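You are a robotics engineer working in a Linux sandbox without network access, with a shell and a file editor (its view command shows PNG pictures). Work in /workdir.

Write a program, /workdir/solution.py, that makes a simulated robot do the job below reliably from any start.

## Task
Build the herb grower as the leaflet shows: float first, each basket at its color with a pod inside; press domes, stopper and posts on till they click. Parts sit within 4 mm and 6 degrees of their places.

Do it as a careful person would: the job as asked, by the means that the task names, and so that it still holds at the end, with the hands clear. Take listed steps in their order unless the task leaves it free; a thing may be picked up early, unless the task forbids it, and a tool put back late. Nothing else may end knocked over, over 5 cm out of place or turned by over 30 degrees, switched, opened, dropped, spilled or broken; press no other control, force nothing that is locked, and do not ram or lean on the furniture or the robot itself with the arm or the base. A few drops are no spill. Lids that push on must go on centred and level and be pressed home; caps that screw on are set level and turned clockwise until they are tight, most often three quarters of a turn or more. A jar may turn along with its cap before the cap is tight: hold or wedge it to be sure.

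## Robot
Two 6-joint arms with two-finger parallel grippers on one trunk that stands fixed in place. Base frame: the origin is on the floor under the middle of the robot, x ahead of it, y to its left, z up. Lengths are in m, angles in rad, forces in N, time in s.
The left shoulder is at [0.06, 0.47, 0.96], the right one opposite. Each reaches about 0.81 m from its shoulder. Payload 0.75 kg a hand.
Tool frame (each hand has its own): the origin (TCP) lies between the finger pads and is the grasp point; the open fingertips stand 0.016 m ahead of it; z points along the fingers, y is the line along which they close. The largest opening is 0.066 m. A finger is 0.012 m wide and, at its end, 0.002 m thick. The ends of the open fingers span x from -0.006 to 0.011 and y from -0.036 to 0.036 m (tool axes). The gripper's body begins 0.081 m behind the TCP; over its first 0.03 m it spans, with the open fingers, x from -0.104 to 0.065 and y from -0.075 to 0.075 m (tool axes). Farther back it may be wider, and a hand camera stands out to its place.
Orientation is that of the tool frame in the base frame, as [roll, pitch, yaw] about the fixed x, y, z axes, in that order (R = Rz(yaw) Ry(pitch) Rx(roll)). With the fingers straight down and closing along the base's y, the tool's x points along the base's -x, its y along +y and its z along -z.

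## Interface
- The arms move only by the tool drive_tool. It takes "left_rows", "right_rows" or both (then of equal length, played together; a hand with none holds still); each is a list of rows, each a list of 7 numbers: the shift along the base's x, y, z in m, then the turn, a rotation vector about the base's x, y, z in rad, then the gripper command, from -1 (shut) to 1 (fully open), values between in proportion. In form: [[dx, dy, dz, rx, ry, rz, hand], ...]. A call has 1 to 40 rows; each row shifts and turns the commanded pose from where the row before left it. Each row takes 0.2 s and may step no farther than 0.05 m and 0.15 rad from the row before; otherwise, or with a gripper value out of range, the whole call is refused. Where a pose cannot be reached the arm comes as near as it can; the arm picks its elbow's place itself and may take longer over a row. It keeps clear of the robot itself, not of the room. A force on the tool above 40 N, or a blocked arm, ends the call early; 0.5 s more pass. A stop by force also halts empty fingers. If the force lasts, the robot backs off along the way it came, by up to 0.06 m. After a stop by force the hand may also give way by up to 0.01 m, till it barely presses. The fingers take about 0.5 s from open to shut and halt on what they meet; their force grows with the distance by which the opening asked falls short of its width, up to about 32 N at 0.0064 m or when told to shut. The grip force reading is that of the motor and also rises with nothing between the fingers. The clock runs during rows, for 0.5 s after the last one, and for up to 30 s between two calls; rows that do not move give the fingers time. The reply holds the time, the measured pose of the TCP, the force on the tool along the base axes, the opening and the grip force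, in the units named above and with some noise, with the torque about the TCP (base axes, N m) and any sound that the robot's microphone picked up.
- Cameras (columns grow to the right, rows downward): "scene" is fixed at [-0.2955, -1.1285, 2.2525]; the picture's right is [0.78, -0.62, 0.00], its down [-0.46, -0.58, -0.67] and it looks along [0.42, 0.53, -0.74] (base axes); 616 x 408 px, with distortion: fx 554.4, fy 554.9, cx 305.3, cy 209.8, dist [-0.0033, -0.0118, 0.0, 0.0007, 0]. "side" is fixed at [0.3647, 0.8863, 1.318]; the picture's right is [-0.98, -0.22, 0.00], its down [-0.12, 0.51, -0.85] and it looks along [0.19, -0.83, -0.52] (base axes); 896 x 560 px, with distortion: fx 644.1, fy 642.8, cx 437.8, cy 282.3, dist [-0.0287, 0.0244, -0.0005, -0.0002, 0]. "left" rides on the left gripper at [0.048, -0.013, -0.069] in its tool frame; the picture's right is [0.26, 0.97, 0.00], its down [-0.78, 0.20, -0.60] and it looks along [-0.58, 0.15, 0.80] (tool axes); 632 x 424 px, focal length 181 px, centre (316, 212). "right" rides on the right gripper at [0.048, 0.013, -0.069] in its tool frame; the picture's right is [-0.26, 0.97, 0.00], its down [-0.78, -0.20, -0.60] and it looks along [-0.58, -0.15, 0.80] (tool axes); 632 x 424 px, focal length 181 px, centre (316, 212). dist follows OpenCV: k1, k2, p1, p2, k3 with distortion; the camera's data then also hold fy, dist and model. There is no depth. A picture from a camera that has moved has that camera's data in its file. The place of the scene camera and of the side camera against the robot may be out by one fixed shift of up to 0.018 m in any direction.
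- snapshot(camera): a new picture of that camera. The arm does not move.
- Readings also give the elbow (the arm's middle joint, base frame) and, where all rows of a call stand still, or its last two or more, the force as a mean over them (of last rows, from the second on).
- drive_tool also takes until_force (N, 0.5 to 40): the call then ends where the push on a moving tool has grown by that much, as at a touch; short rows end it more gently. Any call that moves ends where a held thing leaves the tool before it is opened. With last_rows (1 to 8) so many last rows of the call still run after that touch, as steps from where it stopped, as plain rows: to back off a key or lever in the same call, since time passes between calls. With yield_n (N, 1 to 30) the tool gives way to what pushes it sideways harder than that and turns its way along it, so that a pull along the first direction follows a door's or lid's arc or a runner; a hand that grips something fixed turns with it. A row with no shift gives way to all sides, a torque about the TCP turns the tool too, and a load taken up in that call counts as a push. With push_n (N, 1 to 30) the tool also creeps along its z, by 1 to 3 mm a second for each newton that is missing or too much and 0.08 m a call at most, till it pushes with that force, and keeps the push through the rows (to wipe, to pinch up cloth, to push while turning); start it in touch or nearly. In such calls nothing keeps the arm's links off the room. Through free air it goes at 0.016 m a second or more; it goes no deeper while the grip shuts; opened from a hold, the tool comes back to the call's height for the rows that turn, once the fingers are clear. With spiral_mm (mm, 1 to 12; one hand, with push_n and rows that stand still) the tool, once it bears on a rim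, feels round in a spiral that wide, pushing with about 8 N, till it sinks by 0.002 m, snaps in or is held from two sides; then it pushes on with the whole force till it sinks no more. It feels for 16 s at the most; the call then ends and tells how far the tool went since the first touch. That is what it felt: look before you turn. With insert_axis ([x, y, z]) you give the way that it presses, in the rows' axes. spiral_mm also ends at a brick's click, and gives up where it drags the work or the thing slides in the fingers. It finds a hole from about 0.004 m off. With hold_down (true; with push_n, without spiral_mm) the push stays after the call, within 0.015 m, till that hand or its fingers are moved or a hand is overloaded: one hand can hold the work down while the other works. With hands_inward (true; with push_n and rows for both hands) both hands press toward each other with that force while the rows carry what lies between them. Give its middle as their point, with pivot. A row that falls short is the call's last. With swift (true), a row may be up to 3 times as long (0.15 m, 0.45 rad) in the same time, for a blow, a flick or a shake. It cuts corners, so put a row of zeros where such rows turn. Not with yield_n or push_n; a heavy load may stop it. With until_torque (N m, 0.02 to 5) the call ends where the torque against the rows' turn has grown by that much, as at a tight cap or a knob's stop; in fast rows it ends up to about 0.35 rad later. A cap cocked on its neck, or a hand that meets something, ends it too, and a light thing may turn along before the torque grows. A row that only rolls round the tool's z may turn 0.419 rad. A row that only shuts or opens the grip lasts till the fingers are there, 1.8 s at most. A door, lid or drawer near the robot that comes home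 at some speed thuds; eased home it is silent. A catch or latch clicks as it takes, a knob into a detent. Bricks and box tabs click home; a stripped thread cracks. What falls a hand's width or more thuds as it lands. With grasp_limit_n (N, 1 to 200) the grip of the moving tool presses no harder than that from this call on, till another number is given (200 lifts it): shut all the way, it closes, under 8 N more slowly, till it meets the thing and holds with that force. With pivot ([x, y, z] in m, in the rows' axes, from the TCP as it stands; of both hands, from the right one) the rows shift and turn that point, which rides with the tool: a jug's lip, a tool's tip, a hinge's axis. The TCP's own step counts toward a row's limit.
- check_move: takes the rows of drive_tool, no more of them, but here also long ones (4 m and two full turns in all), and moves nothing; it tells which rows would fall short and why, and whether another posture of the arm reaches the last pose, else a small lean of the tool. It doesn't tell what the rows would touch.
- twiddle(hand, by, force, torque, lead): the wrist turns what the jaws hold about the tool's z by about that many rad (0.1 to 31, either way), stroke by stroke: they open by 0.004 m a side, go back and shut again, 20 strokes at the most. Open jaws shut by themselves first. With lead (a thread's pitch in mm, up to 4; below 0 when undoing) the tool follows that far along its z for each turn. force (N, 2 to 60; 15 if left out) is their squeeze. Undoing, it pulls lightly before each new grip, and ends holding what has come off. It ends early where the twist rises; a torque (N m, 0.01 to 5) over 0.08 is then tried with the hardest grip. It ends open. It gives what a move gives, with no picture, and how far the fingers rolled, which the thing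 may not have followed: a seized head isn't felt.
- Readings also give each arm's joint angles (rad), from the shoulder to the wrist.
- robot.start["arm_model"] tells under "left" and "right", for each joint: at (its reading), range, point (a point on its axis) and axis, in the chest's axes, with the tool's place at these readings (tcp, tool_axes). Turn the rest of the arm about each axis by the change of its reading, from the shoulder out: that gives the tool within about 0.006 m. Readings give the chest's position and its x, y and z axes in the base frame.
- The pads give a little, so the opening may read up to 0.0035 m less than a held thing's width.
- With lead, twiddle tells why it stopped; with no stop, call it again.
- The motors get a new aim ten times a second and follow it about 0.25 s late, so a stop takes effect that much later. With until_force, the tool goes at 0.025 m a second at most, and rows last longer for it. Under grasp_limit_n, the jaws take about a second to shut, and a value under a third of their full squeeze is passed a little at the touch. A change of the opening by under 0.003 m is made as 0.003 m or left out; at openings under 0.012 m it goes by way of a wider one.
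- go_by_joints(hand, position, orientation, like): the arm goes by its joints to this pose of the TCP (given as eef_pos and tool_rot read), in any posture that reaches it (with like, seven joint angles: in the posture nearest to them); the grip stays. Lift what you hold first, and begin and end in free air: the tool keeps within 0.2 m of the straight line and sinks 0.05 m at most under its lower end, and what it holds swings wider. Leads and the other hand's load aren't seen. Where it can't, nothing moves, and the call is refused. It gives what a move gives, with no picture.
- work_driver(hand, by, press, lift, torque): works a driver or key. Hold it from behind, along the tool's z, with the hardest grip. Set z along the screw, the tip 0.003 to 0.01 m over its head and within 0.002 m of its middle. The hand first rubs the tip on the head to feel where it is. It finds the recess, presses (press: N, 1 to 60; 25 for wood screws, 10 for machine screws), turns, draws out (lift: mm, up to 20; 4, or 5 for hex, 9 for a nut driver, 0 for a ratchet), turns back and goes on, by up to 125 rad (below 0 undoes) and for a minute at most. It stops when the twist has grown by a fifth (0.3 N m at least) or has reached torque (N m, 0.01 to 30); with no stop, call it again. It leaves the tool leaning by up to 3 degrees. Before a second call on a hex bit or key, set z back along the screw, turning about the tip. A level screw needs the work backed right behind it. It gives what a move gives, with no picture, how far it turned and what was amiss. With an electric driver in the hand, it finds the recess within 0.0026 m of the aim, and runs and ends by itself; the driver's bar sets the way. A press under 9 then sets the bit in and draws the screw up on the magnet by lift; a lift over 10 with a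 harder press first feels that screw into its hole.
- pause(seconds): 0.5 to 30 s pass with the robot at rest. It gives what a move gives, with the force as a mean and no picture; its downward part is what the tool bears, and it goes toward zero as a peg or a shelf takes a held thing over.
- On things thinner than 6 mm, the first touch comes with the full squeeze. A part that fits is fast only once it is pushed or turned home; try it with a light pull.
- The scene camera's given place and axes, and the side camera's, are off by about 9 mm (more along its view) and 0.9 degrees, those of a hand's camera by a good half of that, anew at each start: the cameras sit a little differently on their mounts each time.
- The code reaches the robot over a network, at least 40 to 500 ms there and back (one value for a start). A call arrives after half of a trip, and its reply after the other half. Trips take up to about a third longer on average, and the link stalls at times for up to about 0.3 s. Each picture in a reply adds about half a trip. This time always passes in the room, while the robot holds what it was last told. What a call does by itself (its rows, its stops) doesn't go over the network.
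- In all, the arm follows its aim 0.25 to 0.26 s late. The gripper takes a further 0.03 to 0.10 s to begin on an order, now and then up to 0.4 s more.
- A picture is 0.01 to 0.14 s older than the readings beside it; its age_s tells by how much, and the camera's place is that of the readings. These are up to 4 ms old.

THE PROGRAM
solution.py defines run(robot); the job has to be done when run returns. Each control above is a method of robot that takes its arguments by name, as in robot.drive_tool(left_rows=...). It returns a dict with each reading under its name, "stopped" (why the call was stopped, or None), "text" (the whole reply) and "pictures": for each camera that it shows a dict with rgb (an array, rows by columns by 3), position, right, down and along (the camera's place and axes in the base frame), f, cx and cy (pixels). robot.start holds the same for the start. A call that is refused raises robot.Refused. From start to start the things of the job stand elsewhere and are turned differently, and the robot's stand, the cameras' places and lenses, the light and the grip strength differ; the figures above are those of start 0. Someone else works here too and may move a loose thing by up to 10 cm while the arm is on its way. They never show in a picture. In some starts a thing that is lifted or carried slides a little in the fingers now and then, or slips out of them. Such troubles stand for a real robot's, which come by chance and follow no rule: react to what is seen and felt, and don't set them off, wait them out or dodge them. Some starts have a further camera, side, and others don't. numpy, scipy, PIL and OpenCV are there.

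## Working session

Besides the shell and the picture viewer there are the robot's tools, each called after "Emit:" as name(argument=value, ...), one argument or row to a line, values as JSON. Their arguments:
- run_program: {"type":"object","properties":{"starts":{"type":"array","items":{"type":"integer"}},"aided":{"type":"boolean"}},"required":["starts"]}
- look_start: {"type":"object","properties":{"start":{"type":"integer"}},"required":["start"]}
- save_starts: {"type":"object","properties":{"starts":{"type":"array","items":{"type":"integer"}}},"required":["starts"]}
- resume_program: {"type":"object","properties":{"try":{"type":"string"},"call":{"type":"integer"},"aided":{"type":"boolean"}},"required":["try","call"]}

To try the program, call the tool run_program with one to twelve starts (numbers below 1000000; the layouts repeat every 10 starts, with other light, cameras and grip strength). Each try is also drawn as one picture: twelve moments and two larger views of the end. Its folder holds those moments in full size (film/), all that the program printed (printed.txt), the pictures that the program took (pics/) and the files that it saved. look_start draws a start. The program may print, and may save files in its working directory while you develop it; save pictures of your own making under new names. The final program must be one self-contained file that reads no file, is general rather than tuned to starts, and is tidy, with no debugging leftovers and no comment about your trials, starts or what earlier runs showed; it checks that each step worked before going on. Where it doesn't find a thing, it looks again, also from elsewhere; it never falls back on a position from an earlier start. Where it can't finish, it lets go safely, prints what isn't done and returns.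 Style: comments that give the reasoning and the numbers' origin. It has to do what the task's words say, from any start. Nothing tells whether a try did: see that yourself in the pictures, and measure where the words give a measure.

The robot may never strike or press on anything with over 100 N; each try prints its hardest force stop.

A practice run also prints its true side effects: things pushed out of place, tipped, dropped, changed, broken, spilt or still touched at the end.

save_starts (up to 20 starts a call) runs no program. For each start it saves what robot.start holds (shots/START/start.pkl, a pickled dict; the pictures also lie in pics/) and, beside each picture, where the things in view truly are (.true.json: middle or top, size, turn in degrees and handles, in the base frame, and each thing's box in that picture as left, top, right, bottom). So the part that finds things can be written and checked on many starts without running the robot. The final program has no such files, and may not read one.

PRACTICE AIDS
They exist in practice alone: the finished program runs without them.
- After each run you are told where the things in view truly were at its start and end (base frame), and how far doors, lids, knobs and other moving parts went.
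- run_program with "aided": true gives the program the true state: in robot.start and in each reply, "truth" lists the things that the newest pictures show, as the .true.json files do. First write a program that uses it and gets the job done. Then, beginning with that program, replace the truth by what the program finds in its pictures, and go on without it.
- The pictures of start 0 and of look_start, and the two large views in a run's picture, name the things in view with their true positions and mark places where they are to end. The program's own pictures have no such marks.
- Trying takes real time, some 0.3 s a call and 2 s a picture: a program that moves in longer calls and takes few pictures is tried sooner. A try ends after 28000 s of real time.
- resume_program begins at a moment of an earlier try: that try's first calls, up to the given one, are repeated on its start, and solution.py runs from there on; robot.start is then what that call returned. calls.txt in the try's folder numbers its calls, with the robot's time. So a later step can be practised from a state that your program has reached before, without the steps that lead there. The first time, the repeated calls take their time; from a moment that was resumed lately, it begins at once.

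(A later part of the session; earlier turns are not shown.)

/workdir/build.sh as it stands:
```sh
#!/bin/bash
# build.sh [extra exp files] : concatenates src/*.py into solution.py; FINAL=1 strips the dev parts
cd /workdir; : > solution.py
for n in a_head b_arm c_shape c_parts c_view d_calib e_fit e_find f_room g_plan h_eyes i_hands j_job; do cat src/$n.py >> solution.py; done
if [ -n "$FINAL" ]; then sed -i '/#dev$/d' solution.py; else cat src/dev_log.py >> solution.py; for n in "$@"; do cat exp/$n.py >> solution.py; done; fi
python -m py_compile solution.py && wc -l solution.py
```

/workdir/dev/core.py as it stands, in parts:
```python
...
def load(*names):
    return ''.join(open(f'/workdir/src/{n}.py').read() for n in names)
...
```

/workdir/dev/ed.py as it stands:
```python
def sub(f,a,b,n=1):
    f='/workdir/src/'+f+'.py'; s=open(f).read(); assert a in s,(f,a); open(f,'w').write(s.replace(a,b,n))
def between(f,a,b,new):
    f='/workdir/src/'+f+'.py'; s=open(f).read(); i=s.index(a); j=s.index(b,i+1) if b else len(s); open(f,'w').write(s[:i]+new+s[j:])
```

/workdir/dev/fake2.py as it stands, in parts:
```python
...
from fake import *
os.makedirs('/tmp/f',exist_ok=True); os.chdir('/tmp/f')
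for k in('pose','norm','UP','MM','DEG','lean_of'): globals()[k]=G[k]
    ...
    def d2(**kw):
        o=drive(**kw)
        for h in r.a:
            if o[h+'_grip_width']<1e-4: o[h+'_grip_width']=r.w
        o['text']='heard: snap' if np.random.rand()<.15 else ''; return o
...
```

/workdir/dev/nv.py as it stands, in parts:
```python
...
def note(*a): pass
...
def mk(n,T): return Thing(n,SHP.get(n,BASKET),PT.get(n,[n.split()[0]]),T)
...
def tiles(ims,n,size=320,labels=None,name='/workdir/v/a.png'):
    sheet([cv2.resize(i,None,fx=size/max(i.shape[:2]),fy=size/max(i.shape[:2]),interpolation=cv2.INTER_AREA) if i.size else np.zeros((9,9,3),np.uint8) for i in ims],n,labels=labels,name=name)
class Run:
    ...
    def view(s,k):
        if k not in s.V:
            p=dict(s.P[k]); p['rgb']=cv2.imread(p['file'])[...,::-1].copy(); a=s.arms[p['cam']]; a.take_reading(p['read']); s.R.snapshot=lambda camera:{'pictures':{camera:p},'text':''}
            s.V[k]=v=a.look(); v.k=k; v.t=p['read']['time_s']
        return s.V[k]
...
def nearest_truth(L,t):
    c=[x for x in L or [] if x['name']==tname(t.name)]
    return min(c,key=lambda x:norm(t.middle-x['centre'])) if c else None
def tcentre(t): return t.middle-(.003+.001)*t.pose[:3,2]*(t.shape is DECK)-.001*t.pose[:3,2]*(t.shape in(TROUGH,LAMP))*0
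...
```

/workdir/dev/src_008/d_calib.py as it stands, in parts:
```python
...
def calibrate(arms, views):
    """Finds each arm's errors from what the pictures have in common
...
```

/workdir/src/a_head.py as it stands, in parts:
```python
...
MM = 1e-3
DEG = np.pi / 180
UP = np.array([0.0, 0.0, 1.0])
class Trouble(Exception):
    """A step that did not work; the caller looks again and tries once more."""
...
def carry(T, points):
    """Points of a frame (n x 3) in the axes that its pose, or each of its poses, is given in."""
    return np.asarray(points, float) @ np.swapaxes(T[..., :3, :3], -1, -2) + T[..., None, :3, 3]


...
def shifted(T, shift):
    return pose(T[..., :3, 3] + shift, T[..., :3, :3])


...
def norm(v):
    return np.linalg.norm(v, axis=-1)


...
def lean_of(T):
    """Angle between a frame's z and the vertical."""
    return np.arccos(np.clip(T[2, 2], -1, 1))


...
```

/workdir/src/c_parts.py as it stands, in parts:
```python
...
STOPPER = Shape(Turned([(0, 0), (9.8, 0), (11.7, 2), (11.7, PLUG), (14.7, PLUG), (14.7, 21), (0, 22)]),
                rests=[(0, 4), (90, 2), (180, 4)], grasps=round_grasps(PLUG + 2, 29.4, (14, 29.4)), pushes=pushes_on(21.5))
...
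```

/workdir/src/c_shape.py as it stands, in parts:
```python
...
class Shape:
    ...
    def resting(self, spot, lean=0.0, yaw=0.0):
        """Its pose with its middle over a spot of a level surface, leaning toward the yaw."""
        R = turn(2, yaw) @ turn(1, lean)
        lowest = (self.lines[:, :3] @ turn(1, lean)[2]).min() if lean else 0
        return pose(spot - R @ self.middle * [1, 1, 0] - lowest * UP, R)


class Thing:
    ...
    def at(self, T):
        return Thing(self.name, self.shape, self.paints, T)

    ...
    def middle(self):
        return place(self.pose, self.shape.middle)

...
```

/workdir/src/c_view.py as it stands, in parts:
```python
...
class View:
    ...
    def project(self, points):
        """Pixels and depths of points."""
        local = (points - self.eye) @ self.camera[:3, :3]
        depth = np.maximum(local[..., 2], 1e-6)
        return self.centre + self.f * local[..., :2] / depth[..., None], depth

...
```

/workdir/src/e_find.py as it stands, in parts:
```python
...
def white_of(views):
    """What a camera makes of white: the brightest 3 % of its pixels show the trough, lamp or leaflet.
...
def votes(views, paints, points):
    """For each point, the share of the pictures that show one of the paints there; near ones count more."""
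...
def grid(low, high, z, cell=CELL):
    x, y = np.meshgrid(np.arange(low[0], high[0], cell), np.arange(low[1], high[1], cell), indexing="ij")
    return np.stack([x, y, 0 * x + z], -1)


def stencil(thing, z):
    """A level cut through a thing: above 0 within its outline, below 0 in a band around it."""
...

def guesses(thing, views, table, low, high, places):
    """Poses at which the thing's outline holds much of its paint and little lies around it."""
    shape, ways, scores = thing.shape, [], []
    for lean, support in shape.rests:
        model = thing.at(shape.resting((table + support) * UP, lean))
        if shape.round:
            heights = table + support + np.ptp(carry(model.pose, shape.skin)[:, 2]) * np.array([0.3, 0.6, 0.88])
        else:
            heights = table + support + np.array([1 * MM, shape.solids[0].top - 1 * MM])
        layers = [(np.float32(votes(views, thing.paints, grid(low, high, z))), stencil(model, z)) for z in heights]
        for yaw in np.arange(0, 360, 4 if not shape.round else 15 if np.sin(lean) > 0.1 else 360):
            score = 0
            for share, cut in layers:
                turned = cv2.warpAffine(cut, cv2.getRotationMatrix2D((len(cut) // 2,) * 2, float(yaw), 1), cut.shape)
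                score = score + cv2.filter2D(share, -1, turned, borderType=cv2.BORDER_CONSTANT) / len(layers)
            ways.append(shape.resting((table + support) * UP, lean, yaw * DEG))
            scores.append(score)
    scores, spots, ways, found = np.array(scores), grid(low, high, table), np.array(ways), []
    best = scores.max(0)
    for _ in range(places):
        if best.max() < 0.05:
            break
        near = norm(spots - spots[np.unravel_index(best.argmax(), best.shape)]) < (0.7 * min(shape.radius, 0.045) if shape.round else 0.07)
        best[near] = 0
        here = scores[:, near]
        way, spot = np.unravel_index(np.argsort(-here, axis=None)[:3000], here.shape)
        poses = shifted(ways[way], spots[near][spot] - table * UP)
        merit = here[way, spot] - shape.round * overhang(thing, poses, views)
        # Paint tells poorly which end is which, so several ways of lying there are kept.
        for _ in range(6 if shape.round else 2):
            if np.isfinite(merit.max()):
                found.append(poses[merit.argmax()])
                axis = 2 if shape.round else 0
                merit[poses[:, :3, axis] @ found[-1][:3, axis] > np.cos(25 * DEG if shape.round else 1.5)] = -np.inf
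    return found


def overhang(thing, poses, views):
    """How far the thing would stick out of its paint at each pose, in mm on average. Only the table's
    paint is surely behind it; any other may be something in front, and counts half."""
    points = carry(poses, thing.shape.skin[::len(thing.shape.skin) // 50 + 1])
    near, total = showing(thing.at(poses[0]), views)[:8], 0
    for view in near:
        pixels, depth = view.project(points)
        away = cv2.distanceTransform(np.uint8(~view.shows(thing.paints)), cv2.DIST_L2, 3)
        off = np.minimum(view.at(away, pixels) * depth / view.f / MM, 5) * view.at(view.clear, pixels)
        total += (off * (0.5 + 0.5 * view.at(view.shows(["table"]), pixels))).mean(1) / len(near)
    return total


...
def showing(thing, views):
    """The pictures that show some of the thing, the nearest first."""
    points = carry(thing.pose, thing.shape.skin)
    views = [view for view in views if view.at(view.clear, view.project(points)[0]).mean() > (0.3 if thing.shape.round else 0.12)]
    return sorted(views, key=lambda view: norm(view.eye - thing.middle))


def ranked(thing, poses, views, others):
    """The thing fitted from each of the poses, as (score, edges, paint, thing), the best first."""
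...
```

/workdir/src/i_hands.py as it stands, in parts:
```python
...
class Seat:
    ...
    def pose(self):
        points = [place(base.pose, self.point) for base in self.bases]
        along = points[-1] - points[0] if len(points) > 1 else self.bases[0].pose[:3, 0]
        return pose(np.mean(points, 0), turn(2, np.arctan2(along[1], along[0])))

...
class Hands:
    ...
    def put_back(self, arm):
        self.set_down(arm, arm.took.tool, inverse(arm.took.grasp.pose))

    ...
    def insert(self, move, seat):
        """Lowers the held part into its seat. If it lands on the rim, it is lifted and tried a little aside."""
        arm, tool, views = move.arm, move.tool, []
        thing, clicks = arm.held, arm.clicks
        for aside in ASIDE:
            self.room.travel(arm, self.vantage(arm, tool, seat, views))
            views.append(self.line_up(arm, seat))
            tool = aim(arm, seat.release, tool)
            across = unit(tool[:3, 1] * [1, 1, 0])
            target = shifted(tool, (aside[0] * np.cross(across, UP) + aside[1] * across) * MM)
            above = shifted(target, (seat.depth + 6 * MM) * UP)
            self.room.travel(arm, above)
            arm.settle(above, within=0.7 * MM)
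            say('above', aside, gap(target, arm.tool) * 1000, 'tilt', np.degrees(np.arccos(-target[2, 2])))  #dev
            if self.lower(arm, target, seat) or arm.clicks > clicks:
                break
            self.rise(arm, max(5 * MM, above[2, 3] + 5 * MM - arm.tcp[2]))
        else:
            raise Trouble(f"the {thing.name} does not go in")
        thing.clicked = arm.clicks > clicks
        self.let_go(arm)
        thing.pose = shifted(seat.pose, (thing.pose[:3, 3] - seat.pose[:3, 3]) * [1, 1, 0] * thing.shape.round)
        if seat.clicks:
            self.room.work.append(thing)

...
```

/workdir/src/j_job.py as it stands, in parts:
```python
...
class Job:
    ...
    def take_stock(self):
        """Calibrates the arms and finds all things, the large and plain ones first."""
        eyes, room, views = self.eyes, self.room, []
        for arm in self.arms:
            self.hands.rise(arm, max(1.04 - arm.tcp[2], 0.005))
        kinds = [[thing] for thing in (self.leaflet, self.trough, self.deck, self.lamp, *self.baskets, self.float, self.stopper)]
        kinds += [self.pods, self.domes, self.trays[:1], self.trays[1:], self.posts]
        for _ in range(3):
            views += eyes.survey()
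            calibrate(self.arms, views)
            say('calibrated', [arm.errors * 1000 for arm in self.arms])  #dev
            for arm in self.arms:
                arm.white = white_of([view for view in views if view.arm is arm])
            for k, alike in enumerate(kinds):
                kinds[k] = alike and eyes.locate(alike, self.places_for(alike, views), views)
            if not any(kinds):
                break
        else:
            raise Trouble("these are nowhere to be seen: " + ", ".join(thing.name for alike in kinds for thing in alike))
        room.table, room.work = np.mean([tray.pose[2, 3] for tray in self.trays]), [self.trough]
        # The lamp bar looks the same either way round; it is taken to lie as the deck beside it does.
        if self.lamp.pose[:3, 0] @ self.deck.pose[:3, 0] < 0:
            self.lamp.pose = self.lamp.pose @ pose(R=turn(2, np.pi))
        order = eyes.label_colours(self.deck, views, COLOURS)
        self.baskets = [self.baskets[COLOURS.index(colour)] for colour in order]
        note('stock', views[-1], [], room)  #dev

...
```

```bash
cd /workdir && sed -i "s#os.makedirs('/tmp/f',exist_ok=True); os.chdir('/tmp/f')#D='/tmp/f'+sys.argv[1]; os.makedirs(D,exist_ok=True); os.chdir(D)#" dev/fake2.py && cat > dev/d2.py <<'E'
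# take_stock on recorded surveys: d2.py 008_start33 ...
from nv import *
exec(load('j_job').replace("note('stock'","#"))
for d in sys.argv[1:]:
    r=Run(d); j=Job(r.R); r.arms={a.name:a for a in j.arms}; out=[]; say=lambda *a:out.append(a)
    n=next(k for k,p in enumerate(r.P+[{'cam':'left'}]) if k>12 and p['cam']=='left' or k==20); c=iter([[r.view(k) for k in range(n)]])
    def sv():
        try: return next(c)
        except StopIteration: raise Trouble('needs a second survey')
    j.eyes.survey=sv; j.hands.rise=lambda *a:0; t=time.time()
    try: j.take_stock(); msg=''
    except Trouble as e: msg=str(e)+str([(a[1],round(a[2],2),round(a[3],2),a[4].round()) for a in out if 'weak' in a[0]][:4])
    T=r.L[0][2].get('truth'); bad=[]
    for t_ in j.room.things:
        x=nearest_truth(T,t_)
        if x and (norm(tcentre(t_)-x['centre'])>.012 or t_.shape.round and abs(lean_of(t_.pose)/DEG-x['tilt'])>12): bad.append((t_.name,((tcentre(t_)-x['centre'])*1000).round(),round(lean_of(t_.pose)/DEG),x['tilt']))
    L=sorted([(round(a[2]*(a[3]+.2),2),a[1]) for a in out if a[0]=='locate'])[:3]
    print(d,f'{time.time()-t:.0f}s',len(j.room.things),msg,'low',[(float(a),b) for a,b in L],'stopper lean',j.stopper.pose is not None and round(lean_of(j.stopper.pose)/DEG),bad,flush=True)
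E
cd dev && export OMP_NUM_THREADS=1 OPENBLAS_NUM_THREADS=1; (python d2.py 008_start3{0,1,2,3,4} & python d2.py 008_start3{5,6,7,8,9}; wait) 2>&1 | cut -c1-330
```

```text
locate leaflet 0.91 0.34 lean 59.84 [883.4 139.7 875.3] 
locate trough 0.66 0.58 lean 0.74 [563.4  75.3 774.7] 
locate deck 0.95 0.68 lean 0.07 [574.7 438.3 765.6] 
locate lamp bar 0.94 0.32 lean 0.24 [574.7 331.2 767.9] 
locate green basket 0.88 0.71 lean 0.59 [ 669.1 -385.   772.4] 
locate purple basket 0.83 0.62 lean 0.53 [ 462.1 -326.1  781.1] 
locate yellow basket 0.74 0.61 lean 73.15 [ 776.6 -344.4  759.4] 
locate red basket 0.72 0.65 lean 0.56 [ 539.2 -326.8  779.6] 
locate float 0.91 0.66 lean 0.21 [ 565.8 -128.7  790.8] 
locate stopper 0.92 0.83 lean 0.47 [467.7 -85.  752. ] 
locate pod 0.9 0.51 lean 0.54 [ 585.4 -259.   774.1] 
locate pod 0.87 0.49 lean 0.35 [ 537.8 -255.9  773.1] 
locate pod 0.83 0.52 lean 1.32 [ 461.8 -256.3  771.7] 
locate pod 0.75 0.54 lean 0.04 [ 691.5 -254.7  771. ] 
locate dome 0.65 0.86 lean 2.92 [ 614.9 -189.1  765.6] 
locate dome 0.66 0.84 lean 1.03 [ 462.1 -189.3  765.5] 
locate dome 0.7 0.71 lean 3.39 [ 724.8 -173.8  765.9] 
locate dome 0.61 0.8 lean 5.74 [ 537.1 -188.1  766.1] 
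locate small tray 0.9 0.86 lean 0.29 [ 575.9 -233.7  768.2] 
locate large tray 0.82 0.65 lean 0.28 [574.9 376.1 753.1] 
locate post 0.86 0.3 lean 0.26 [525. 271. 836.] 
locate post 0.83 0.3 lean 0.16 [624.9 271.4 835.1] 
labels {'green': array([94.,  0.,  0.,  0.]), 'purple': array([ 0., 95.,  0.,  0.]), 'yellow': array([ 0.,  0., 95.,  0.]), 'red': array([ 0.,  0.,  0., 87.])}
008_start30 45s 22  low [] stopper lean 0 []
locate leaflet 0.89 0.28 lean 59.61 [919.   61.5 868.5] 
locate trough 0.73 0.57 lean 0.82 [593.5 193.4 769.6] 
locate deck 0.94 0.47 lean 0.45 [573.9 536.7 760. ] 
locate lamp bar 0.92 0.29 lean 0.51 [573.8 429.8 762. ] 
locate green basket 0.79 0.68 lean 0.35 [ 613.5 -252.6  777.1] 
locate purple basket 0.83 0.7 lean 0.51 [ 461.6 -253.2  778.7] 
locate yellow basket 0.8 0.64 lean 0.56 [ 690.1 -252.5  777. ] 
locate red basket 0.84 0.75 lean 1.0 [ 537.4 -252.9  778.4] 
locate float 0.89 0.61 lean 0.26 [651.4 -60.  786. ] 
locate stopper 0.78 0.85 lean 90.35 [557.3 -13.5 751.8] 
locate pod 0.9 0.47 lean 0.58 [ 488.  -182.1  769.8] 
locate pod 0.85 0.51 lean 0.99 [ 612.5 -182.6  768.9] 
locate pod 0.81 0.49 lean 2.61 [ 688.8 -182.6  767.8] 
locate pod 0.83 0.47 lean 0.73 [ 536.7 -182.7  769.3] 
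locate dome 0.6 0.56 lean 3.51 [ 689.5 -116.   761.7] 
locate dome 0.6 0.52 lean 3.87 [429.5 -84.4 762.7] 
locate dome 0.6 0.51 lean 1.89 [ 613.8 -115.4  761.2] 
locate dome 0.62 0.43 lean 2.76 [ 536.7 -115.   762. ] 
locate small tray 0.88 0.86 lean 0.38 [ 575.2 -161.   763.7] 
locate large tray 0.79 0.72 lean 0.33 [573.8 474.4 747.4] 
locate post 0.87 0.3 lean 0.32 [624.  369.7 830.4] 
locate post 0.86 0.3 lean 0.28 [524.2 369.9 831.4] 
labels {'green': array([94.,  0.,  0.,  0.]), 'purple': array([ 0., 95.,  0.,  0.]), 'yellow': array([ 0.,  0., 95.,  0.]), 'red': array([ 0.,  0.,  0., 84.])}
008_start35 47s 22  low [] stopper lean 90 []
locate leaflet 0.79 0.33 lean 60.2 [903.6  92.4 881. ] 
locate trough 0.78 0.66 lean 1.04 [499.9  65.  775.8] 
locate deck 0.95 0.59 lean 0.39 [572.2 436.3 768.7] 
locate lamp bar 0.95 0.35 lean 0.35 [572.3 329.3 770.8] 
locate green basket 0.67 0.62 lean 0.77 [ 614.5 -346.7  779.4] 
locate purple basket 0.68 0.61 lean 1.96 [ 460.1 -349.7  779.1] 
locate yellow basket 0.68 0.56 lean 3.91 [ 689.9 -346.2  780.1] 
locate red basket 0.83 0.78 lean 0.72 [ 536.7 -347.   781.6] 
locate float 0.95 0.68 lean 0.65 [ 622.5 -146.4  792.8] 
locate stopper 0.67 0.83 lean 81.07 [ 470.5 -157.1  763.7] 
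locate pod 0.96 0.59 lean 0.17 [ 414.9 -271.1  772.7] 
locate pod 0.9 0.65 lean 0.28 [ 726.7 -279.1  775.9] 
locate pod 0.95 0.52 lean 0.76 [ 499.2 -290.8  773.8] 
locate pod 0.83 0.53 lean 1.22 [ 611.7 -276.5  773.4] 
locate dome 0.58 0.81 lean 1.72 [ 536.  -209.4  766.8] 
locate dome 0.57 0.78 lean 3.97 [ 688.8 -210.   768.6] 
locate dome 0.59 0.73 lean 7.29 [ 460.  -211.3  764. ] 
locate dome 0.51 0.74 lean 7.39 [ 612.3 -210.4  765.8] 
locate small tray 0.9 0.82 lean 0.42 [ 574.2 -254.6  769.4] 
locate large tray 0.84 0.68 lean 0.51 [572.3 374.6 756.3] 
locate post 0.91 0.3 lean 0.53 [521.9 269.2 837.8] 
locate post 0.88 0.3 lean 0.38 [622.  269.3 838.1] 
labels {'green': array([94.,  0.,  0.,  0.]), 'purple': array([ 0., 95.,  0.,  0.]), 'yellow': array([ 0.,  0., 95.,  0.]), 'red': array([ 0.,  0.,  0., 91.])}
008_start31 50s 22  low [] stopper lean 81 []
locate leaflet 0.87 0.3 lean 59.47 [836.9 296.4 874.1] 
locate trough 0.81 0.58 lean 0.04 [542.9 210.8 772.5] 
locate deck 0.95 0.59 lean 0.04 [509.9 591.8 765. ] 
locate lamp bar 0.94 0.29 lean 0.59 [518.  485.3 767. ] 
locate green basket 0.72 0.67 lean 3.07 [ 559.4 -196.5  777.9] 
locate purple basket 0.77 0.6 lean 1.53 [ 405.2 -202.3  780.1] 
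locate yellow basket 0.68 0.6 lean 1.71 [ 636.5 -196.5  778.2] 
locate red basket 0.76 0.68 lean 0.46 [ 481.9 -201.9  780.1] 
locate float 0.96 0.63 lean 0.12 [550.5  -2.9 789.9] 
locate stopper 0.76 0.8 lean 75.51 [483.1  27.7 754.7] 
locate pod 0.82 0.5 lean 0.79 [ 556.  -130.6  771.6] 
locate pod 0.79 0.51 lean 1.36 [ 631.7 -128.7  771.5] 
locate pod 0.83 0.45 lean 0.59 [ 377.1 -144.4  772.7] 
locate pod 0.81 0.44 lean 0.73 [ 480.1 -131.8  771.9] 
locate dome 0.66 0.67 lean 4.65 [374.1 -77.6 765.5] 
locate dome 0.64 0.64 lean 2.75 [646.9 -30.8 764.5] 
locate dome 0.64 0.54 lean 4.16 [554.6 -63.8 764.6] 
locate dome 0.61 0.53 lean 1.45 [478.9 -64.7 764.5] 
locate small tray 0.81 0.82 lean 0.09 [ 517.8 -109.4  766.6] 
locate large tray 0.81 0.66 lean 0.14 [514.9 530.  752.4] 
locate post 0.9 0.3 lean 0.06 [473.2 421.6 835.6] 
locate post 0.87 0.3 lean 0.24 [572.7 429.2 836. ] 
labels {'green': array([82.,  0.,  0.,  0.]), 'purple': array([ 0., 92.,  0.,  0.]), 'yellow': array([ 0.,  0., 94.,  0.]), 'red': array([ 0.,  0.,  0., 86.])}
008_start36 48s 22  low [] stopper lean 76 []
locate leaflet 0.86 0.34 lean 59.52 [836.7 301.1 876.1] 
locate trough 0.73 0.61 lean 0.76 [502.2 202.6 777.2] 
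locate deck 0.91 0.58 lean 0.04 [521.8 589.1 767.2] 
locate lamp bar 0.78 0.22 lean 0.66 [523.1 482.2 768.8] 
locate green basket 0.62 0.69 lean 1.24 [ 561.6 -200.1  781.2] 
locate purple basket 0.59 0.6 lean 2.0 [ 409.1 -200.4  780.2] 
locate yellow basket 0.75 0.79 lean 72.08 [ 728.9 -260.4  761.1] 
locate red basket 0.57 0.72 lean 0.92 [ 485.2 -199.5  780.8] 
locate float 0.7 0.58 lean 90.88 [563.7  67.3 755.6] 
locate stopper 0.65 0.81 lean 81.03 [472.9  -4.9 764.2] 
locate pod 0.8 0.58 lean 0.91 [ 669.  -139.5  774. ] 
locate pod 0.83 0.41 lean 0.65 [ 459.2 -121.   774.8] 
locate pod 0.78 0.44 lean 0.34 [ 512.2 -124.3  774.8] 
locate pod 0.8 0.39 lean 0.55 [411.3 -56.  774.3] 
locate dome 0.47 0.8 lean 1.04 [662.3 -34.8 766.5] 
locate dome 0.47 0.77 lean 1.52 [485.7 -66.6 764.9] 
locate dome 0.45 0.79 lean 0.8 [562.7 -66.5 764.7] 
locate dome 0.52 0.44 lean 8.42 [351.5 -73.4 765.4] 
locate small tray 0.77 0.86 lean 0.23 [ 524.1 -109.1  768.7] 
locate large tray 0.75 0.7 lean 0.04 [523.1 526.9 755.3] 
locate post 0.82 0.3 lean 0.06 [475.8 420.7 838.1] 
locate post 0.82 0.3 lean 0.06 [575.8 423.4 837.6] 
labels {'green': array([89.,  0.,  0.,  0.]), 'purple': array([ 0., 90.,  0.,  0.]), 'yellow': array([ 0.,  0., 92.,  0.]), 'red': array([ 0.,  0.,  0., 75.])}
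008_start37 48s 22  low [] stopper lean 81 []
locate leaflet 0.89 0.28 lean 59.41 [959.7 -61.6 877.5] 
locate trough 0.67 0.63 lean 0.23 [575.7   5.6 775.4] 
locate deck 0.92 0.69 lean 0.18 [626.6 394.4 765.7] 
locate lamp bar 0.86 0.39 lean 0.37 [631.  287.5 768. ] 
locate green basket 0.68 0.6 lean 1.89 [ 668.8 -396.4  781.7] 
locate purple basket 0.67 0.86 lean 81.05 [ 425.1 -376.5  758.5] 
locate yellow basket 0.64 0.52 lean 0.79 [ 749.4 -395.5  780. ] 
locate red basket 0.62 0.63 lean 2.5 [ 591.  -397.4  781. ] 
locate float 0.67 0.52 lean 0.52 [ 654.3 -189.3  791.7] 
locate stopper 0.56 0.79 lean 88.76 [ 587.9 -176.6  763.8] 
locate pod 0.74 0.5 lean 3.04 [ 767.7 -336.4  773. ] 
locate pod 0.8 0.44 lean 1.33 [ 587.4 -322.9  774.9] 
locate pod 0.77 0.41 lean 0.81 [ 632.8 -315.2  774.8] 
locate pod 0.72 0.44 lean 2.24 [ 540.  -355.7  776.3] 
locate dome 0.58 0.8 lean 2.75 [ 506.5 -279.1  766.4] 
locate dome 0.57 0.75 lean 0.82 [ 588.  -255.9  763.5] 
locate dome 0.58 0.73 lean 5.69 [ 743.9 -279.8  768. ] 
locate dome 0.52 0.71 lean 4.15 [ 664.5 -257.1  766. ] 
locate small tray 0.73 0.83 lean 0.33 [ 626.4 -301.2  770.3] 
locate large tray 0.82 0.73 lean 0.26 [628.9 332.2 753.2] 
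locate post 0.77 0.3 lean 0.24 [680.7 229.5 834.7] 
locate post 0.73 0.3 lean 1.05 [581.  227.5 835. ] 
labels {'green': array([93.,  0.,  0.,  0.]), 'purple': array([ 0., 94.,  0.,  0.]), 'yellow': array([ 0.,  0., 95.,  0.]), 'red': array([ 0.,  0.,  0., 77.])}
008_start32 53s 22  low [] stopper lean 89 [('yellow basket', array([14.,  1., -1.]), 0, 0)]
locate leaflet 0.82 0.34 lean 59.95 [875.4 226.6 873.2] 
locate trough 0.76 0.58 lean 0.7 [550.9 200.6 774.3] 
locate deck 0.94 0.57 lean 0.17 [521.2 587.4 764.4] 
locate lamp bar 0.94 0.28 lean 0.55 [521.3 480.6 766.3] 
locate green basket 0.83 0.72 lean 0.56 [ 561.  -196.   778.9] 
locate purple basket 0.78 0.62 lean 2.75 [ 408.7 -197.8  778.6] 
locate yellow basket 0.86 0.61 lean 75.93 [ 687.5 -277.2  757.4] 
locate red basket 0.86 0.75 lean 0.68 [ 485.2 -195.8  779.3] 
locate float 0.94 0.71 lean 0.27 [565.5  15.1 788.7] 
locate stopper 0.93 0.83 lean 2.0 [429.1  59.8 750.8] 
locate pod 0.94 0.43 lean 0.18 [ 517.6 -127.1  770.9] 
locate pod 0.82 0.43 lean 1.47 [ 627.4 -152.8  770.5] 
locate pod 0.86 0.39 lean 1.8 [ 560.3 -126.3  770.1] 
locate pod 0.81 0.39 lean 1.01 [ 408.9 -125.9  769.3] 
locate dome 0.66 0.56 lean 1.05 [394.6 -64.1 763.8] 
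locate dome 0.54 0.62 lean 4.57 [636.5 -78.5 763.8] 
locate dome 0.58 0.55 lean 1.14 [484.6 -59.1 764.4] 
locate dome 0.54 0.54 lean 3.8 [560.8 -58.8 763.3] 
locate small tray 0.91 0.88 lean 0.1 [ 522.8 -104.1  765.4] 
locate large tray 0.81 0.72 lean 0.17 [521.4 525.5 752.3] 
locate post 0.9 0.3 lean 0.17 [571.4 420.8 835.1] 
locate post 0.88 0.3 lean 0.08 [471.7 420.7 835. ] 
labels {'green': array([90.,  0.,  0.,  0.]), 'purple': array([ 0., 90.,  0.,  0.]), 'yellow': array([ 0.,  0., 93.,  0.]), 'red': array([ 0.,  0.,  0., 87.])}
008_start38 46s 22  low [] stopper lean 0 []
locate leaflet 0.86 0.34 lean 59.44 [857.  137.1 871.1] 
locate trough 0.73 0.64 lean 0.62 [491.  163.1 771.2] 
locate deck 0.93 0.46 lean 0.31 [524.1 534.2 762.1] 
locate lamp bar 0.83 0.3 lean 0.48 [522.5 426.9 763.6] 
locate green basket 0.66 0.67 lean 0.73 [ 584.8 -253.4  780.1] 
locate purple basket 0.61 0.7 lean 1.06 [ 432.5 -263.9  780.1] 
locate yellow basket 0.57 0.58 lean 0.64 [ 663.5 -249.2  777.9] 
locate red basket 0.67 0.74 lean 0.68 [ 508.6 -258.7  780.6] 
locate float 0.87 0.64 lean 0.31 [609.2 -60.7 789. ] 
locate stopper 0.65 0.76 lean 76.88 [399.6 -68.1 762.5] 
locate pod 0.73 0.54 lean 1.09 [ 579.8 -183.5  769.4] 
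locate pod 0.84 0.43 lean 0.27 [ 449.5 -136.6  772.5] 
locate pod 0.7 0.5 lean 0.3 [ 655.1 -179.5  770.6] 
locate pod 0.62 0.5 lean 0.52 [ 382.8 -192.6  772.5] 
locate dome 0.45 0.86 lean 4.13 [ 651.4 -113.2  763.3] 
locate dome 0.5 0.75 lean 1.79 [556.8 -96.6 763.5] 
locate dome 0.5 0.73 lean 3.65 [ 500.  -121.7  764.2] 
locate dome 0.52 0.68 lean 2.61 [ 378.  -123.9  763.2] 
locate small tray 0.69 0.86 lean 0.15 [ 540.1 -164.7  766.5] 
locate large tray 0.78 0.71 lean 0.39 [523.6 471.5 749.6] 
locate post 0.85 0.3 lean 0.22 [573.1 366.3 833.2] 
locate post 0.8 0.3 lean 0.26 [472.8 366.8 832.1] 
labels {'green': array([92.,  0.,  0.,  0.]), 'purple': array([ 0., 94.,  0.,  0.]), 'yellow': array([ 0.,  0., 95.,  0.]), 'red': array([ 0.,  0.,  0., 92.])}
008_start33 47s 22  low [] stopper lean 77 []
locate leaflet 0.93 0.35 lean 59.44 [893.   86.  871.7] 
locate trough 0.68 0.69 lean 0.4 [492.5  86.1 770.7] 
locate deck 0.84 0.64 lean 0.42 [577.9 435.3 762.3] 
locate lamp bar 0.65 0.36 lean 0.41 [576.6 328.  764.2] 
locate green basket 0.81 0.67 lean 0.34 [ 601.7 -358.   780.6] 
locate purple basket 0.78 0.58 lean 1.45 [ 449.6 -354.3  779.1] 
locate yellow basket 0.68 0.61 lean 75.1 [ 755.3 -328.9  759.3] 
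locate red basket 0.83 0.7 lean 0.78 [ 526.  -355.8  781.5] 
locate float 0.93 0.6 lean 0.13 [ 582.8 -148.4  788.1] 
locate stopper 0.92 0.8 lean 1.05 [457.9 -95.3 751.4] 
locate pod 0.83 0.52 lean 1.59 [ 603.  -288.4  770.6] 
locate pod 0.84 0.47 lean 0.94 [ 527.5 -286.3  772.3] 
locate pod 0.83 0.44 lean 0.64 [ 452.1 -284.1  771. ] 
locate pod 0.77 0.42 lean 5.59 [ 714.1 -310.8  772.6] 
locate dome 0.6 0.81 lean 3.77 [ 529.3 -219.4  765.9] 
locate dome 0.58 0.77 lean 2.29 [ 468.5 -228.2  766.2] 
locate dome 0.52 0.86 lean 3.99 [ 682.  -223.7  763.8] 
locate dome 0.51 0.76 lean 3.47 [ 605.6 -221.3  762.3] 
locate small tray 0.87 0.91 lean 0.23 [ 566.4 -265.1  765.7] 
locate large tray 0.75 0.7 lean 0.16 [576.9 372.7 750.4] 
locate post 0.75 0.3 lean 0.36 [626.4 267.7 831.5] 
locate post 0.74 0.3 lean 0.22 [526.7 268.5 833.6] 
labels {'green': array([93.,  0.,  0.,  0.]), 'purple': array([ 0., 95.,  0.,  0.]), 'yellow': array([ 0.,  0., 94.,  0.]), 'red': array([ 0.,  0.,  0., 83.])}
008_start39 49s 22  low [] stopper lean 0 []
locate leaflet 0.83 0.34 lean 59.81 [889.8 154.4 879.6] 
locate trough 0.79 0.6 lean 0.43 [545.5 168.1 776.1] 
locate deck 0.92 0.49 lean 0.3 [581.  536.  767.3] 
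locate lamp bar 0.84 0.25 lean 0.72 [580.3 428.9 769.6] 
locate green basket 0.76 0.67 lean 0.65 [ 615.9 -247.9  781.9] 
locate purple basket 0.85 0.73 lean 0.57 [ 463.  -247.   781.4] 
locate yellow basket 0.79 0.73 lean 72.76 [ 786.8 -285.3  760.5] 
locate red basket 0.75 0.75 lean 2.27 [ 539.5 -247.5  781.2] 
locate float 0.96 0.6 lean 0.36 [598.1 -38.6 792.2] 
locate stopper 0.95 0.85 lean 1.26 [447.5   3.2 753.4] 
locate pod 0.93 0.5 lean 0.78 [ 591.5 -189.   774.3] 
locate pod 0.9 0.51 lean 1.0 [ 428.4 -195.   774.4] 
locate pod 0.88 0.53 lean 1.55 [ 539.1 -177.7  773.2] 
locate pod 0.76 0.53 lean 4.02 [ 691.  -177.9  772.6] 
locate dome 0.67 0.79 lean 4.04 [ 693.3 -110.5  768.3] 
locate dome 0.71 0.7 lean 16.17 [ 407.9 -114.5  765.4] 
locate dome 0.67 0.68 lean 2.64 [560.2 -92.5 766.4] 
locate dome 0.67 0.61 lean 1.36 [ 616.8 -110.6  765.9] 
locate small tray 0.91 0.88 lean 0.43 [ 577.7 -155.8  769.3] 
locate large tray 0.8 0.73 lean 0.4 [580.8 473.6 755.7] 
locate post 0.88 0.3 lean 0.35 [529.9 368.9 838.6] 
locate post 0.85 0.3 lean 0.34 [629.7 368.5 838.8] 
labels {'green': array([94.,  0.,  0.,  0.]), 'purple': array([ 0., 94.,  0.,  0.]), 'yellow': array([ 0.,  0., 95.,  0.]), 'red': array([ 0.,  0.,  0., 86.])}
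008_start34 50s 22  low [] stopper lean 0 []
```

```bash
cd /workdir && sed -i 's/say=lambda \*a:out.append(a)/import nv; nv.say=say=lambda *a:out.append(a)/' dev/d2.py && cat > dev/t34.py <<'E'
from nv import *
ims=[];lab=[]
for s in (31,32,33,37,35,39):
    r=Run(f'008_start{s}'); P={31:[470.5,-157.1,763.7],32:[587.9,-176.6,763.8],33:[399.6,-68.1,762.5],37:[472.9,-4.9,764.2],35:[557.3,-13.5,751.8],39:[457.9,-95.3,751.4]}[s]
    V=[r.view(k) for k in range(10,20)]; t=mk('stopper',pose(np.array(P)*MM-.011*UP))
    if not r.N: calibrate([r.arms['right']],V)
    for v in showing(t,V)[:5]:
        c=v.project(t.middle)[0].astype(int); ims.append(cv2.resize(np.pad(v.rgb,((30,30),(30,30),(0,0)))[c[1]+6:c[1]+54,c[0]+6:c[0]+54],(190,190),interpolation=cv2.INTER_CUBIC)); lab.append(s)
tiles(ims,10,190,lab)
E
cd dev; python t34.py
```

```text
Traceback (most recent call last):
  File "/workdir/dev/t34.py", line 8, in <module>
    c=v.project(t.middle)[0].astype(int); ims.append(cv2.resize(np.pad(v.rgb,((30,30),(30,30),(0,0)))[c[1]+6:c[1]+54,c[0]+6:c[0]+54],(190,190),interpolation=cv2.INTER_CUBIC)); lab.append(s)
                                                     ~~~~~~~~~~^^^^^^^^^^^^^^^^^^^^^^^^^^^^^^^^^^^^^^^^^^^^^^^^^^^^^^^^^^^^^^^^^^^^^^^^^^^^^^^^^^^^^^^^^^^^^^^^^^^^^^^^^^^^^^
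cv2.error: OpenCV(4.12.0) /io/opencv/modules/imgproc/src/resize.cpp:4208: error: (-215:Assertion failed) !ssize.empty() in function 'resize'
```

View /workdir/v/a.png

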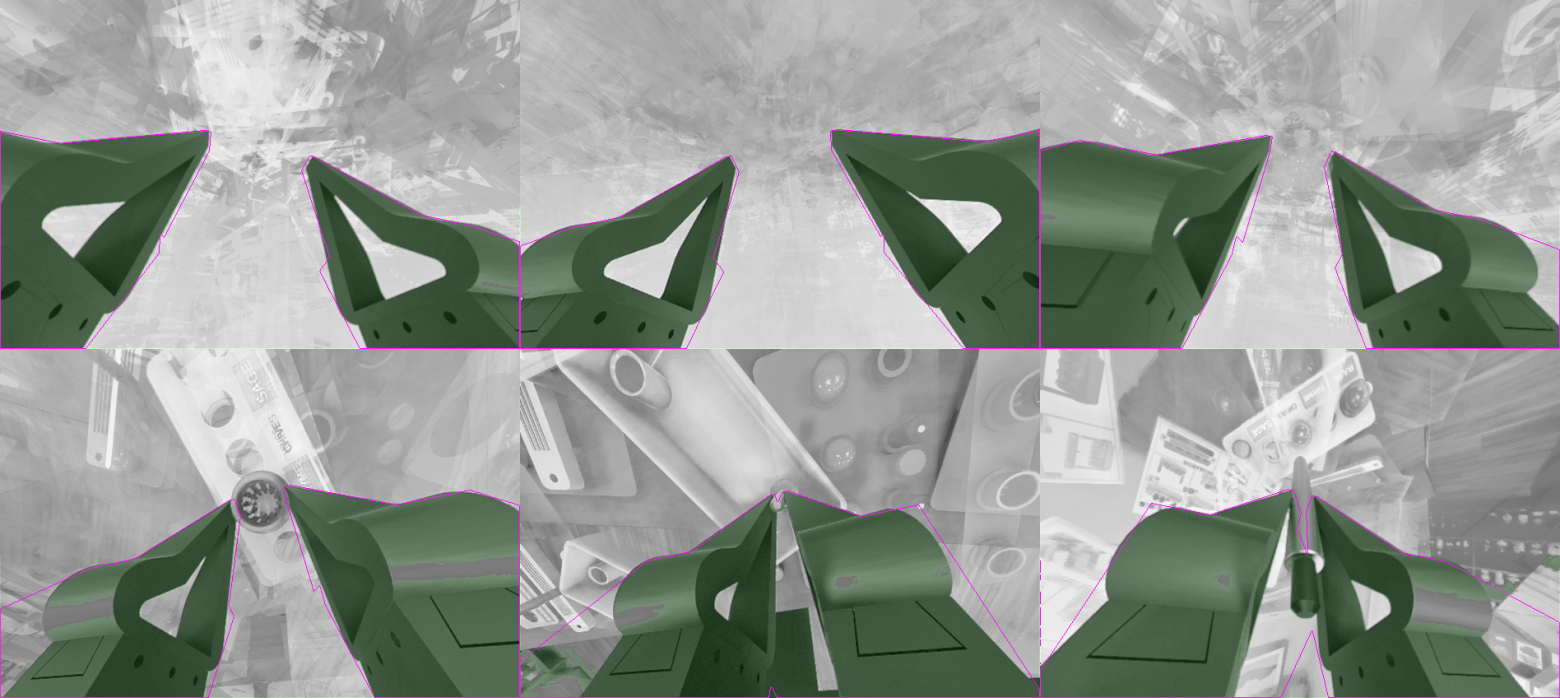

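```bash
cd /workdir/dev && sed -i 's/c=v.project(t.middle)\[0\].astype(int)/c=np.clip(v.project(t.middle)[0].astype(int),0,[631,423])/' t34.py && python t34.py && echo ok
```

```text
ok
```

View /workdir/v/a.png

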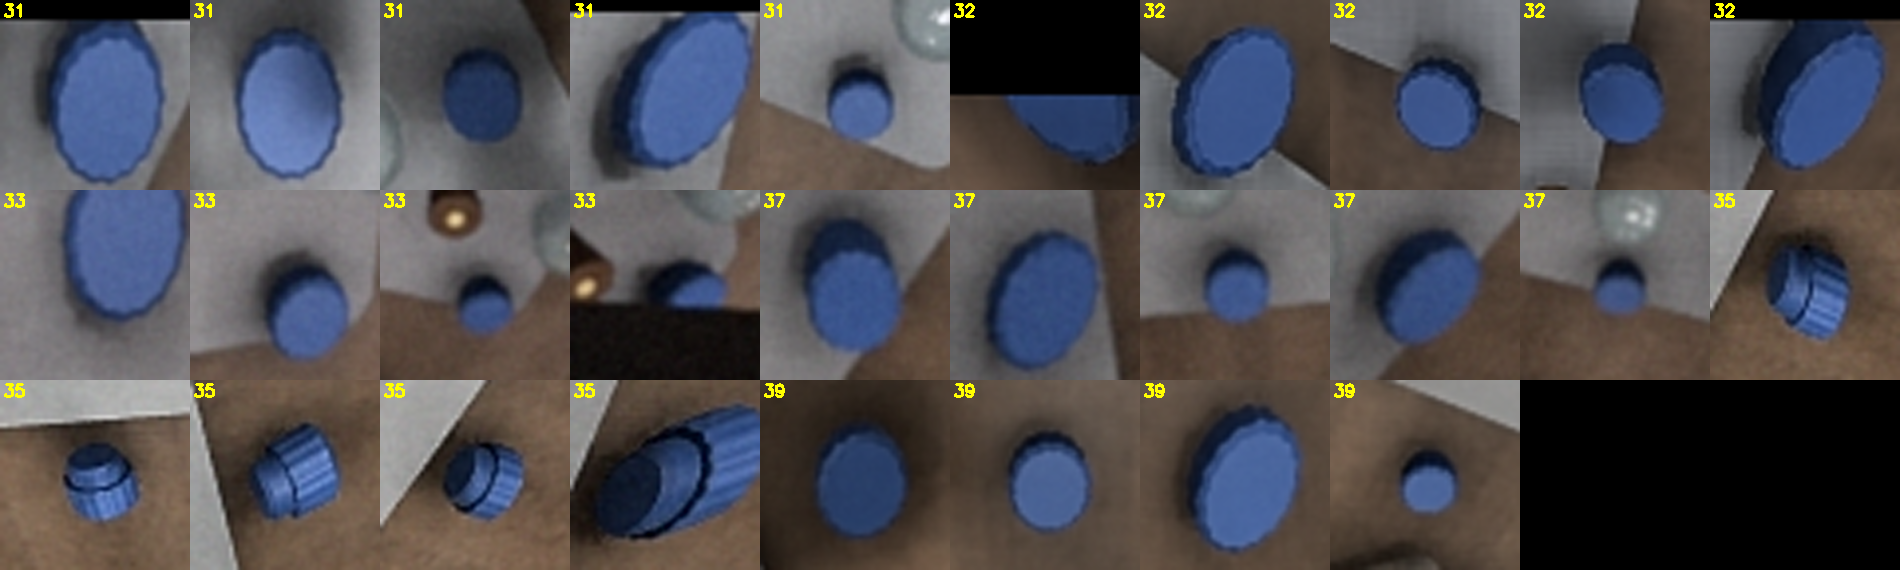

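```bash
cd /workdir/dev && cat > t35.py <<'E'
from nv import *
for s in (31,32,33,37,35):
    r=Run(f'008_start{s}'); a=r.arms['right']; V=[r.view(k) for k in range(10,20)]
    if not r.N: calibrate([a],V); a.white=white_of(V)
    P=np.array({31:[470.5,-157.1],32:[587.9,-176.6],33:[399.6,-68.1],37:[472.9,-4.9],35:[557.3,-13.5]}[s])*MM
    t=mk('stopper',None); G=guesses(t,V,.74,P-.06,P+.06,1); print(s,[int(lean_of(T)/DEG) for T in G])
    G+=[STOPPER.resting(np.r_[P,z]) for z in(.744,.75)]
    print('   ',[(round(float(e),2),round(float(p),2),int(lean_of(x.pose)/DEG),int(x.middle[2]*1000)) for _,e,p,x in ranked(t,G,V,[])])
E
python t35.py
```

```text
31 [90, 90, 90, 90, 90, 90]
    [(0.94, 0.89, 1, 760), (0.9, 0.91, 7, 760), (0.63, 0.82, 83, 763), (0.63, 0.82, 88, 763), (0.61, 0.82, 83, 763), (0.59, 0.85, 83, 762), (0.57, 0.8, 79, 763), (0.57, 0.78, 81, 763)]
32 [90, 90, 90, 90, 90, 90]
    [(0.74, 0.87, 0, 763), (0.74, 0.87, 0, 763), (0.52, 0.8, 83, 764), (0.52, 0.79, 80, 765), (0.52, 0.79, 92, 765), (0.52, 0.77, 88, 764), (0.5, 0.79, 82, 765), (0.47, 0.81, 79, 764)]
33 [90, 90, 90, 90, 180, 90]
    [(0.61, 0.78, 91, 761), (0.62, 0.74, 89, 760), (0.56, 0.81, 167, 763), (0.57, 0.76, 83, 760), (0.52, 0.67, 10, 767), (0.48, 0.75, 82, 761), (0.5, 0.68, 92, 759), (0.42, 0.56, 9, 754)]
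37 [90, 90, 90, 90, 90, 0]
    [(0.95, 0.88, 2, 762), (0.95, 0.88, 2, 762), (0.95, 0.88, 2, 762), (0.64, 0.8, 86, 765), (0.62, 0.82, 87, 763), (0.62, 0.79, 78, 764), (0.54, 0.81, 81, 763), (0.55, 0.75, 79, 762)]
35 [90, 90, 180, 90, 90, 90]
    [(0.87, 0.86, 89, 752), (0.8, 0.85, 81, 755), (0.79, 0.85, 6, 751), (0.79, 0.84, 171, 755), (0.73, 0.87, 85, 754), (0.71, 0.82, 95, 754), (0.67, 0.81, 89, 755), (0.63, 0.83, 16, 754)]
```

```bash
cd /workdir/dev && cat > e4.py <<'E'
from ed import *
between('e_find','def guesses(','def overhang','''def guesses(thing, views, table, low, high, places):
    """Poses at which the thing's outline holds much of its paint and little lies around it."""
    shape, ways, scores = thing.shape, [], []
    for lean, support in shape.rests:
        model = thing.at(shape.resting((table + support) * UP, lean))
        if shape.round:
            heights = table + support + np.ptp(carry(model.pose, shape.skin)[:, 2]) * np.array([0.3, 0.6, 0.88])
        else:
            heights = table + support + np.array([1 * MM, shape.solids[0].top - 1 * MM])
        layers = [(np.float32(votes(views, thing.paints, grid(low, high, z))), stencil(model, z)) for z in heights]
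        yaws = np.arange(0.0, 360, 4 if not shape.round else 15 if np.sin(lean) > 0.1 else 360)
        ways.append(np.array([shape.resting(support * UP, lean, yaw * DEG) for yaw in yaws]))
        scores.append(np.array([np.mean([matched(share, cut, yaw) for share, cut in layers], 0) for yaw in yaws]))
    spots, found = grid(low, high, table), []
    best = np.max([own.max(0) for own in scores], 0)
    for _ in range(places):
        if best.max() < 0.05:
            break
        apart = 0.7 * min(shape.radius, 0.045) if shape.round else 0.07
        near = norm(spots - spots[np.unravel_index(best.argmax(), best.shape)]) < apart
        best[near] = 0
        # Paint tells poorly which end is which, so each way of resting there gets its chance.
        for own_ways, own in zip(ways, scores):
            here = own[:, near]
            way, spot = np.unravel_index(np.argsort(-here, axis=None)[:60 * len(here)], here.shape)
            poses = shifted(own_ways[way], spots[near][spot])
            merit = here[way, spot] - (overhang(thing, poses, views) if shape.round else 0)
            for _ in range(4 if shape.round else 2):
                if np.isfinite(merit.max()):
                    found.append(poses[merit.argmax()])
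                    axis = 2 if shape.round else 0
                    merit[poses[:, :3, axis] @ found[-1][:3, axis] > np.cos(25 * DEG if shape.round else 1.5)] = -np.inf
    return found


def matched(share, cut, yaw):
    turned = cv2.warpAffine(cut, cv2.getRotationMatrix2D((len(cut) // 2,) * 2, yaw, 1), cut.shape)
    return cv2.filter2D(share, -1, turned, borderType=cv2.BORDER_CONSTANT)


''')
sub('i_hands','''        else:
            raise Trouble(f"the {thing.name} does not go in")''','''        else:
            self.put_back(arm)
            raise Trouble(f"the {thing.name} does not go in")''')
E
python e4.py; export OMP_NUM_THREADS=1 OPENBLAS_NUM_THREADS=1; (python d2.py 008_start3{1,2,3} & python d2.py 008_start3{5,6,7}; wait) 2>&1 | cut -c1-250; cd ..; ./build.sh
```

```text
008_start35 51s 22  low [(0.39, 'dome'), (0.42, 'dome'), (0.43, 'dome')] stopper lean 90 []
008_start31 52s 22  low [(0.42, 'leaflet'), (0.44, 'post'), (0.45, 'post')] stopper lean 0 []
008_start36 48s 22  low [(0.44, 'leaflet'), (0.44, 'post'), (0.45, 'dome')] stopper lean 76 []
008_start32 49s 22  low [(0.37, 'post'), (0.39, 'post'), (0.42, 'leaflet')] stopper lean 0 [('yellow basket', array([14.,  1., -1.]), 0, 0)]
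008_start37 45s 22  low [(0.33, 'lamp bar'), (0.34, 'dome'), (0.41, 'post')] stopper lean 0 []
008_start33 47s 22  low [(0.4, 'post'), (0.42, 'lamp bar'), (0.42, 'post')] stopper lean 0 []
2016 solution.py
```

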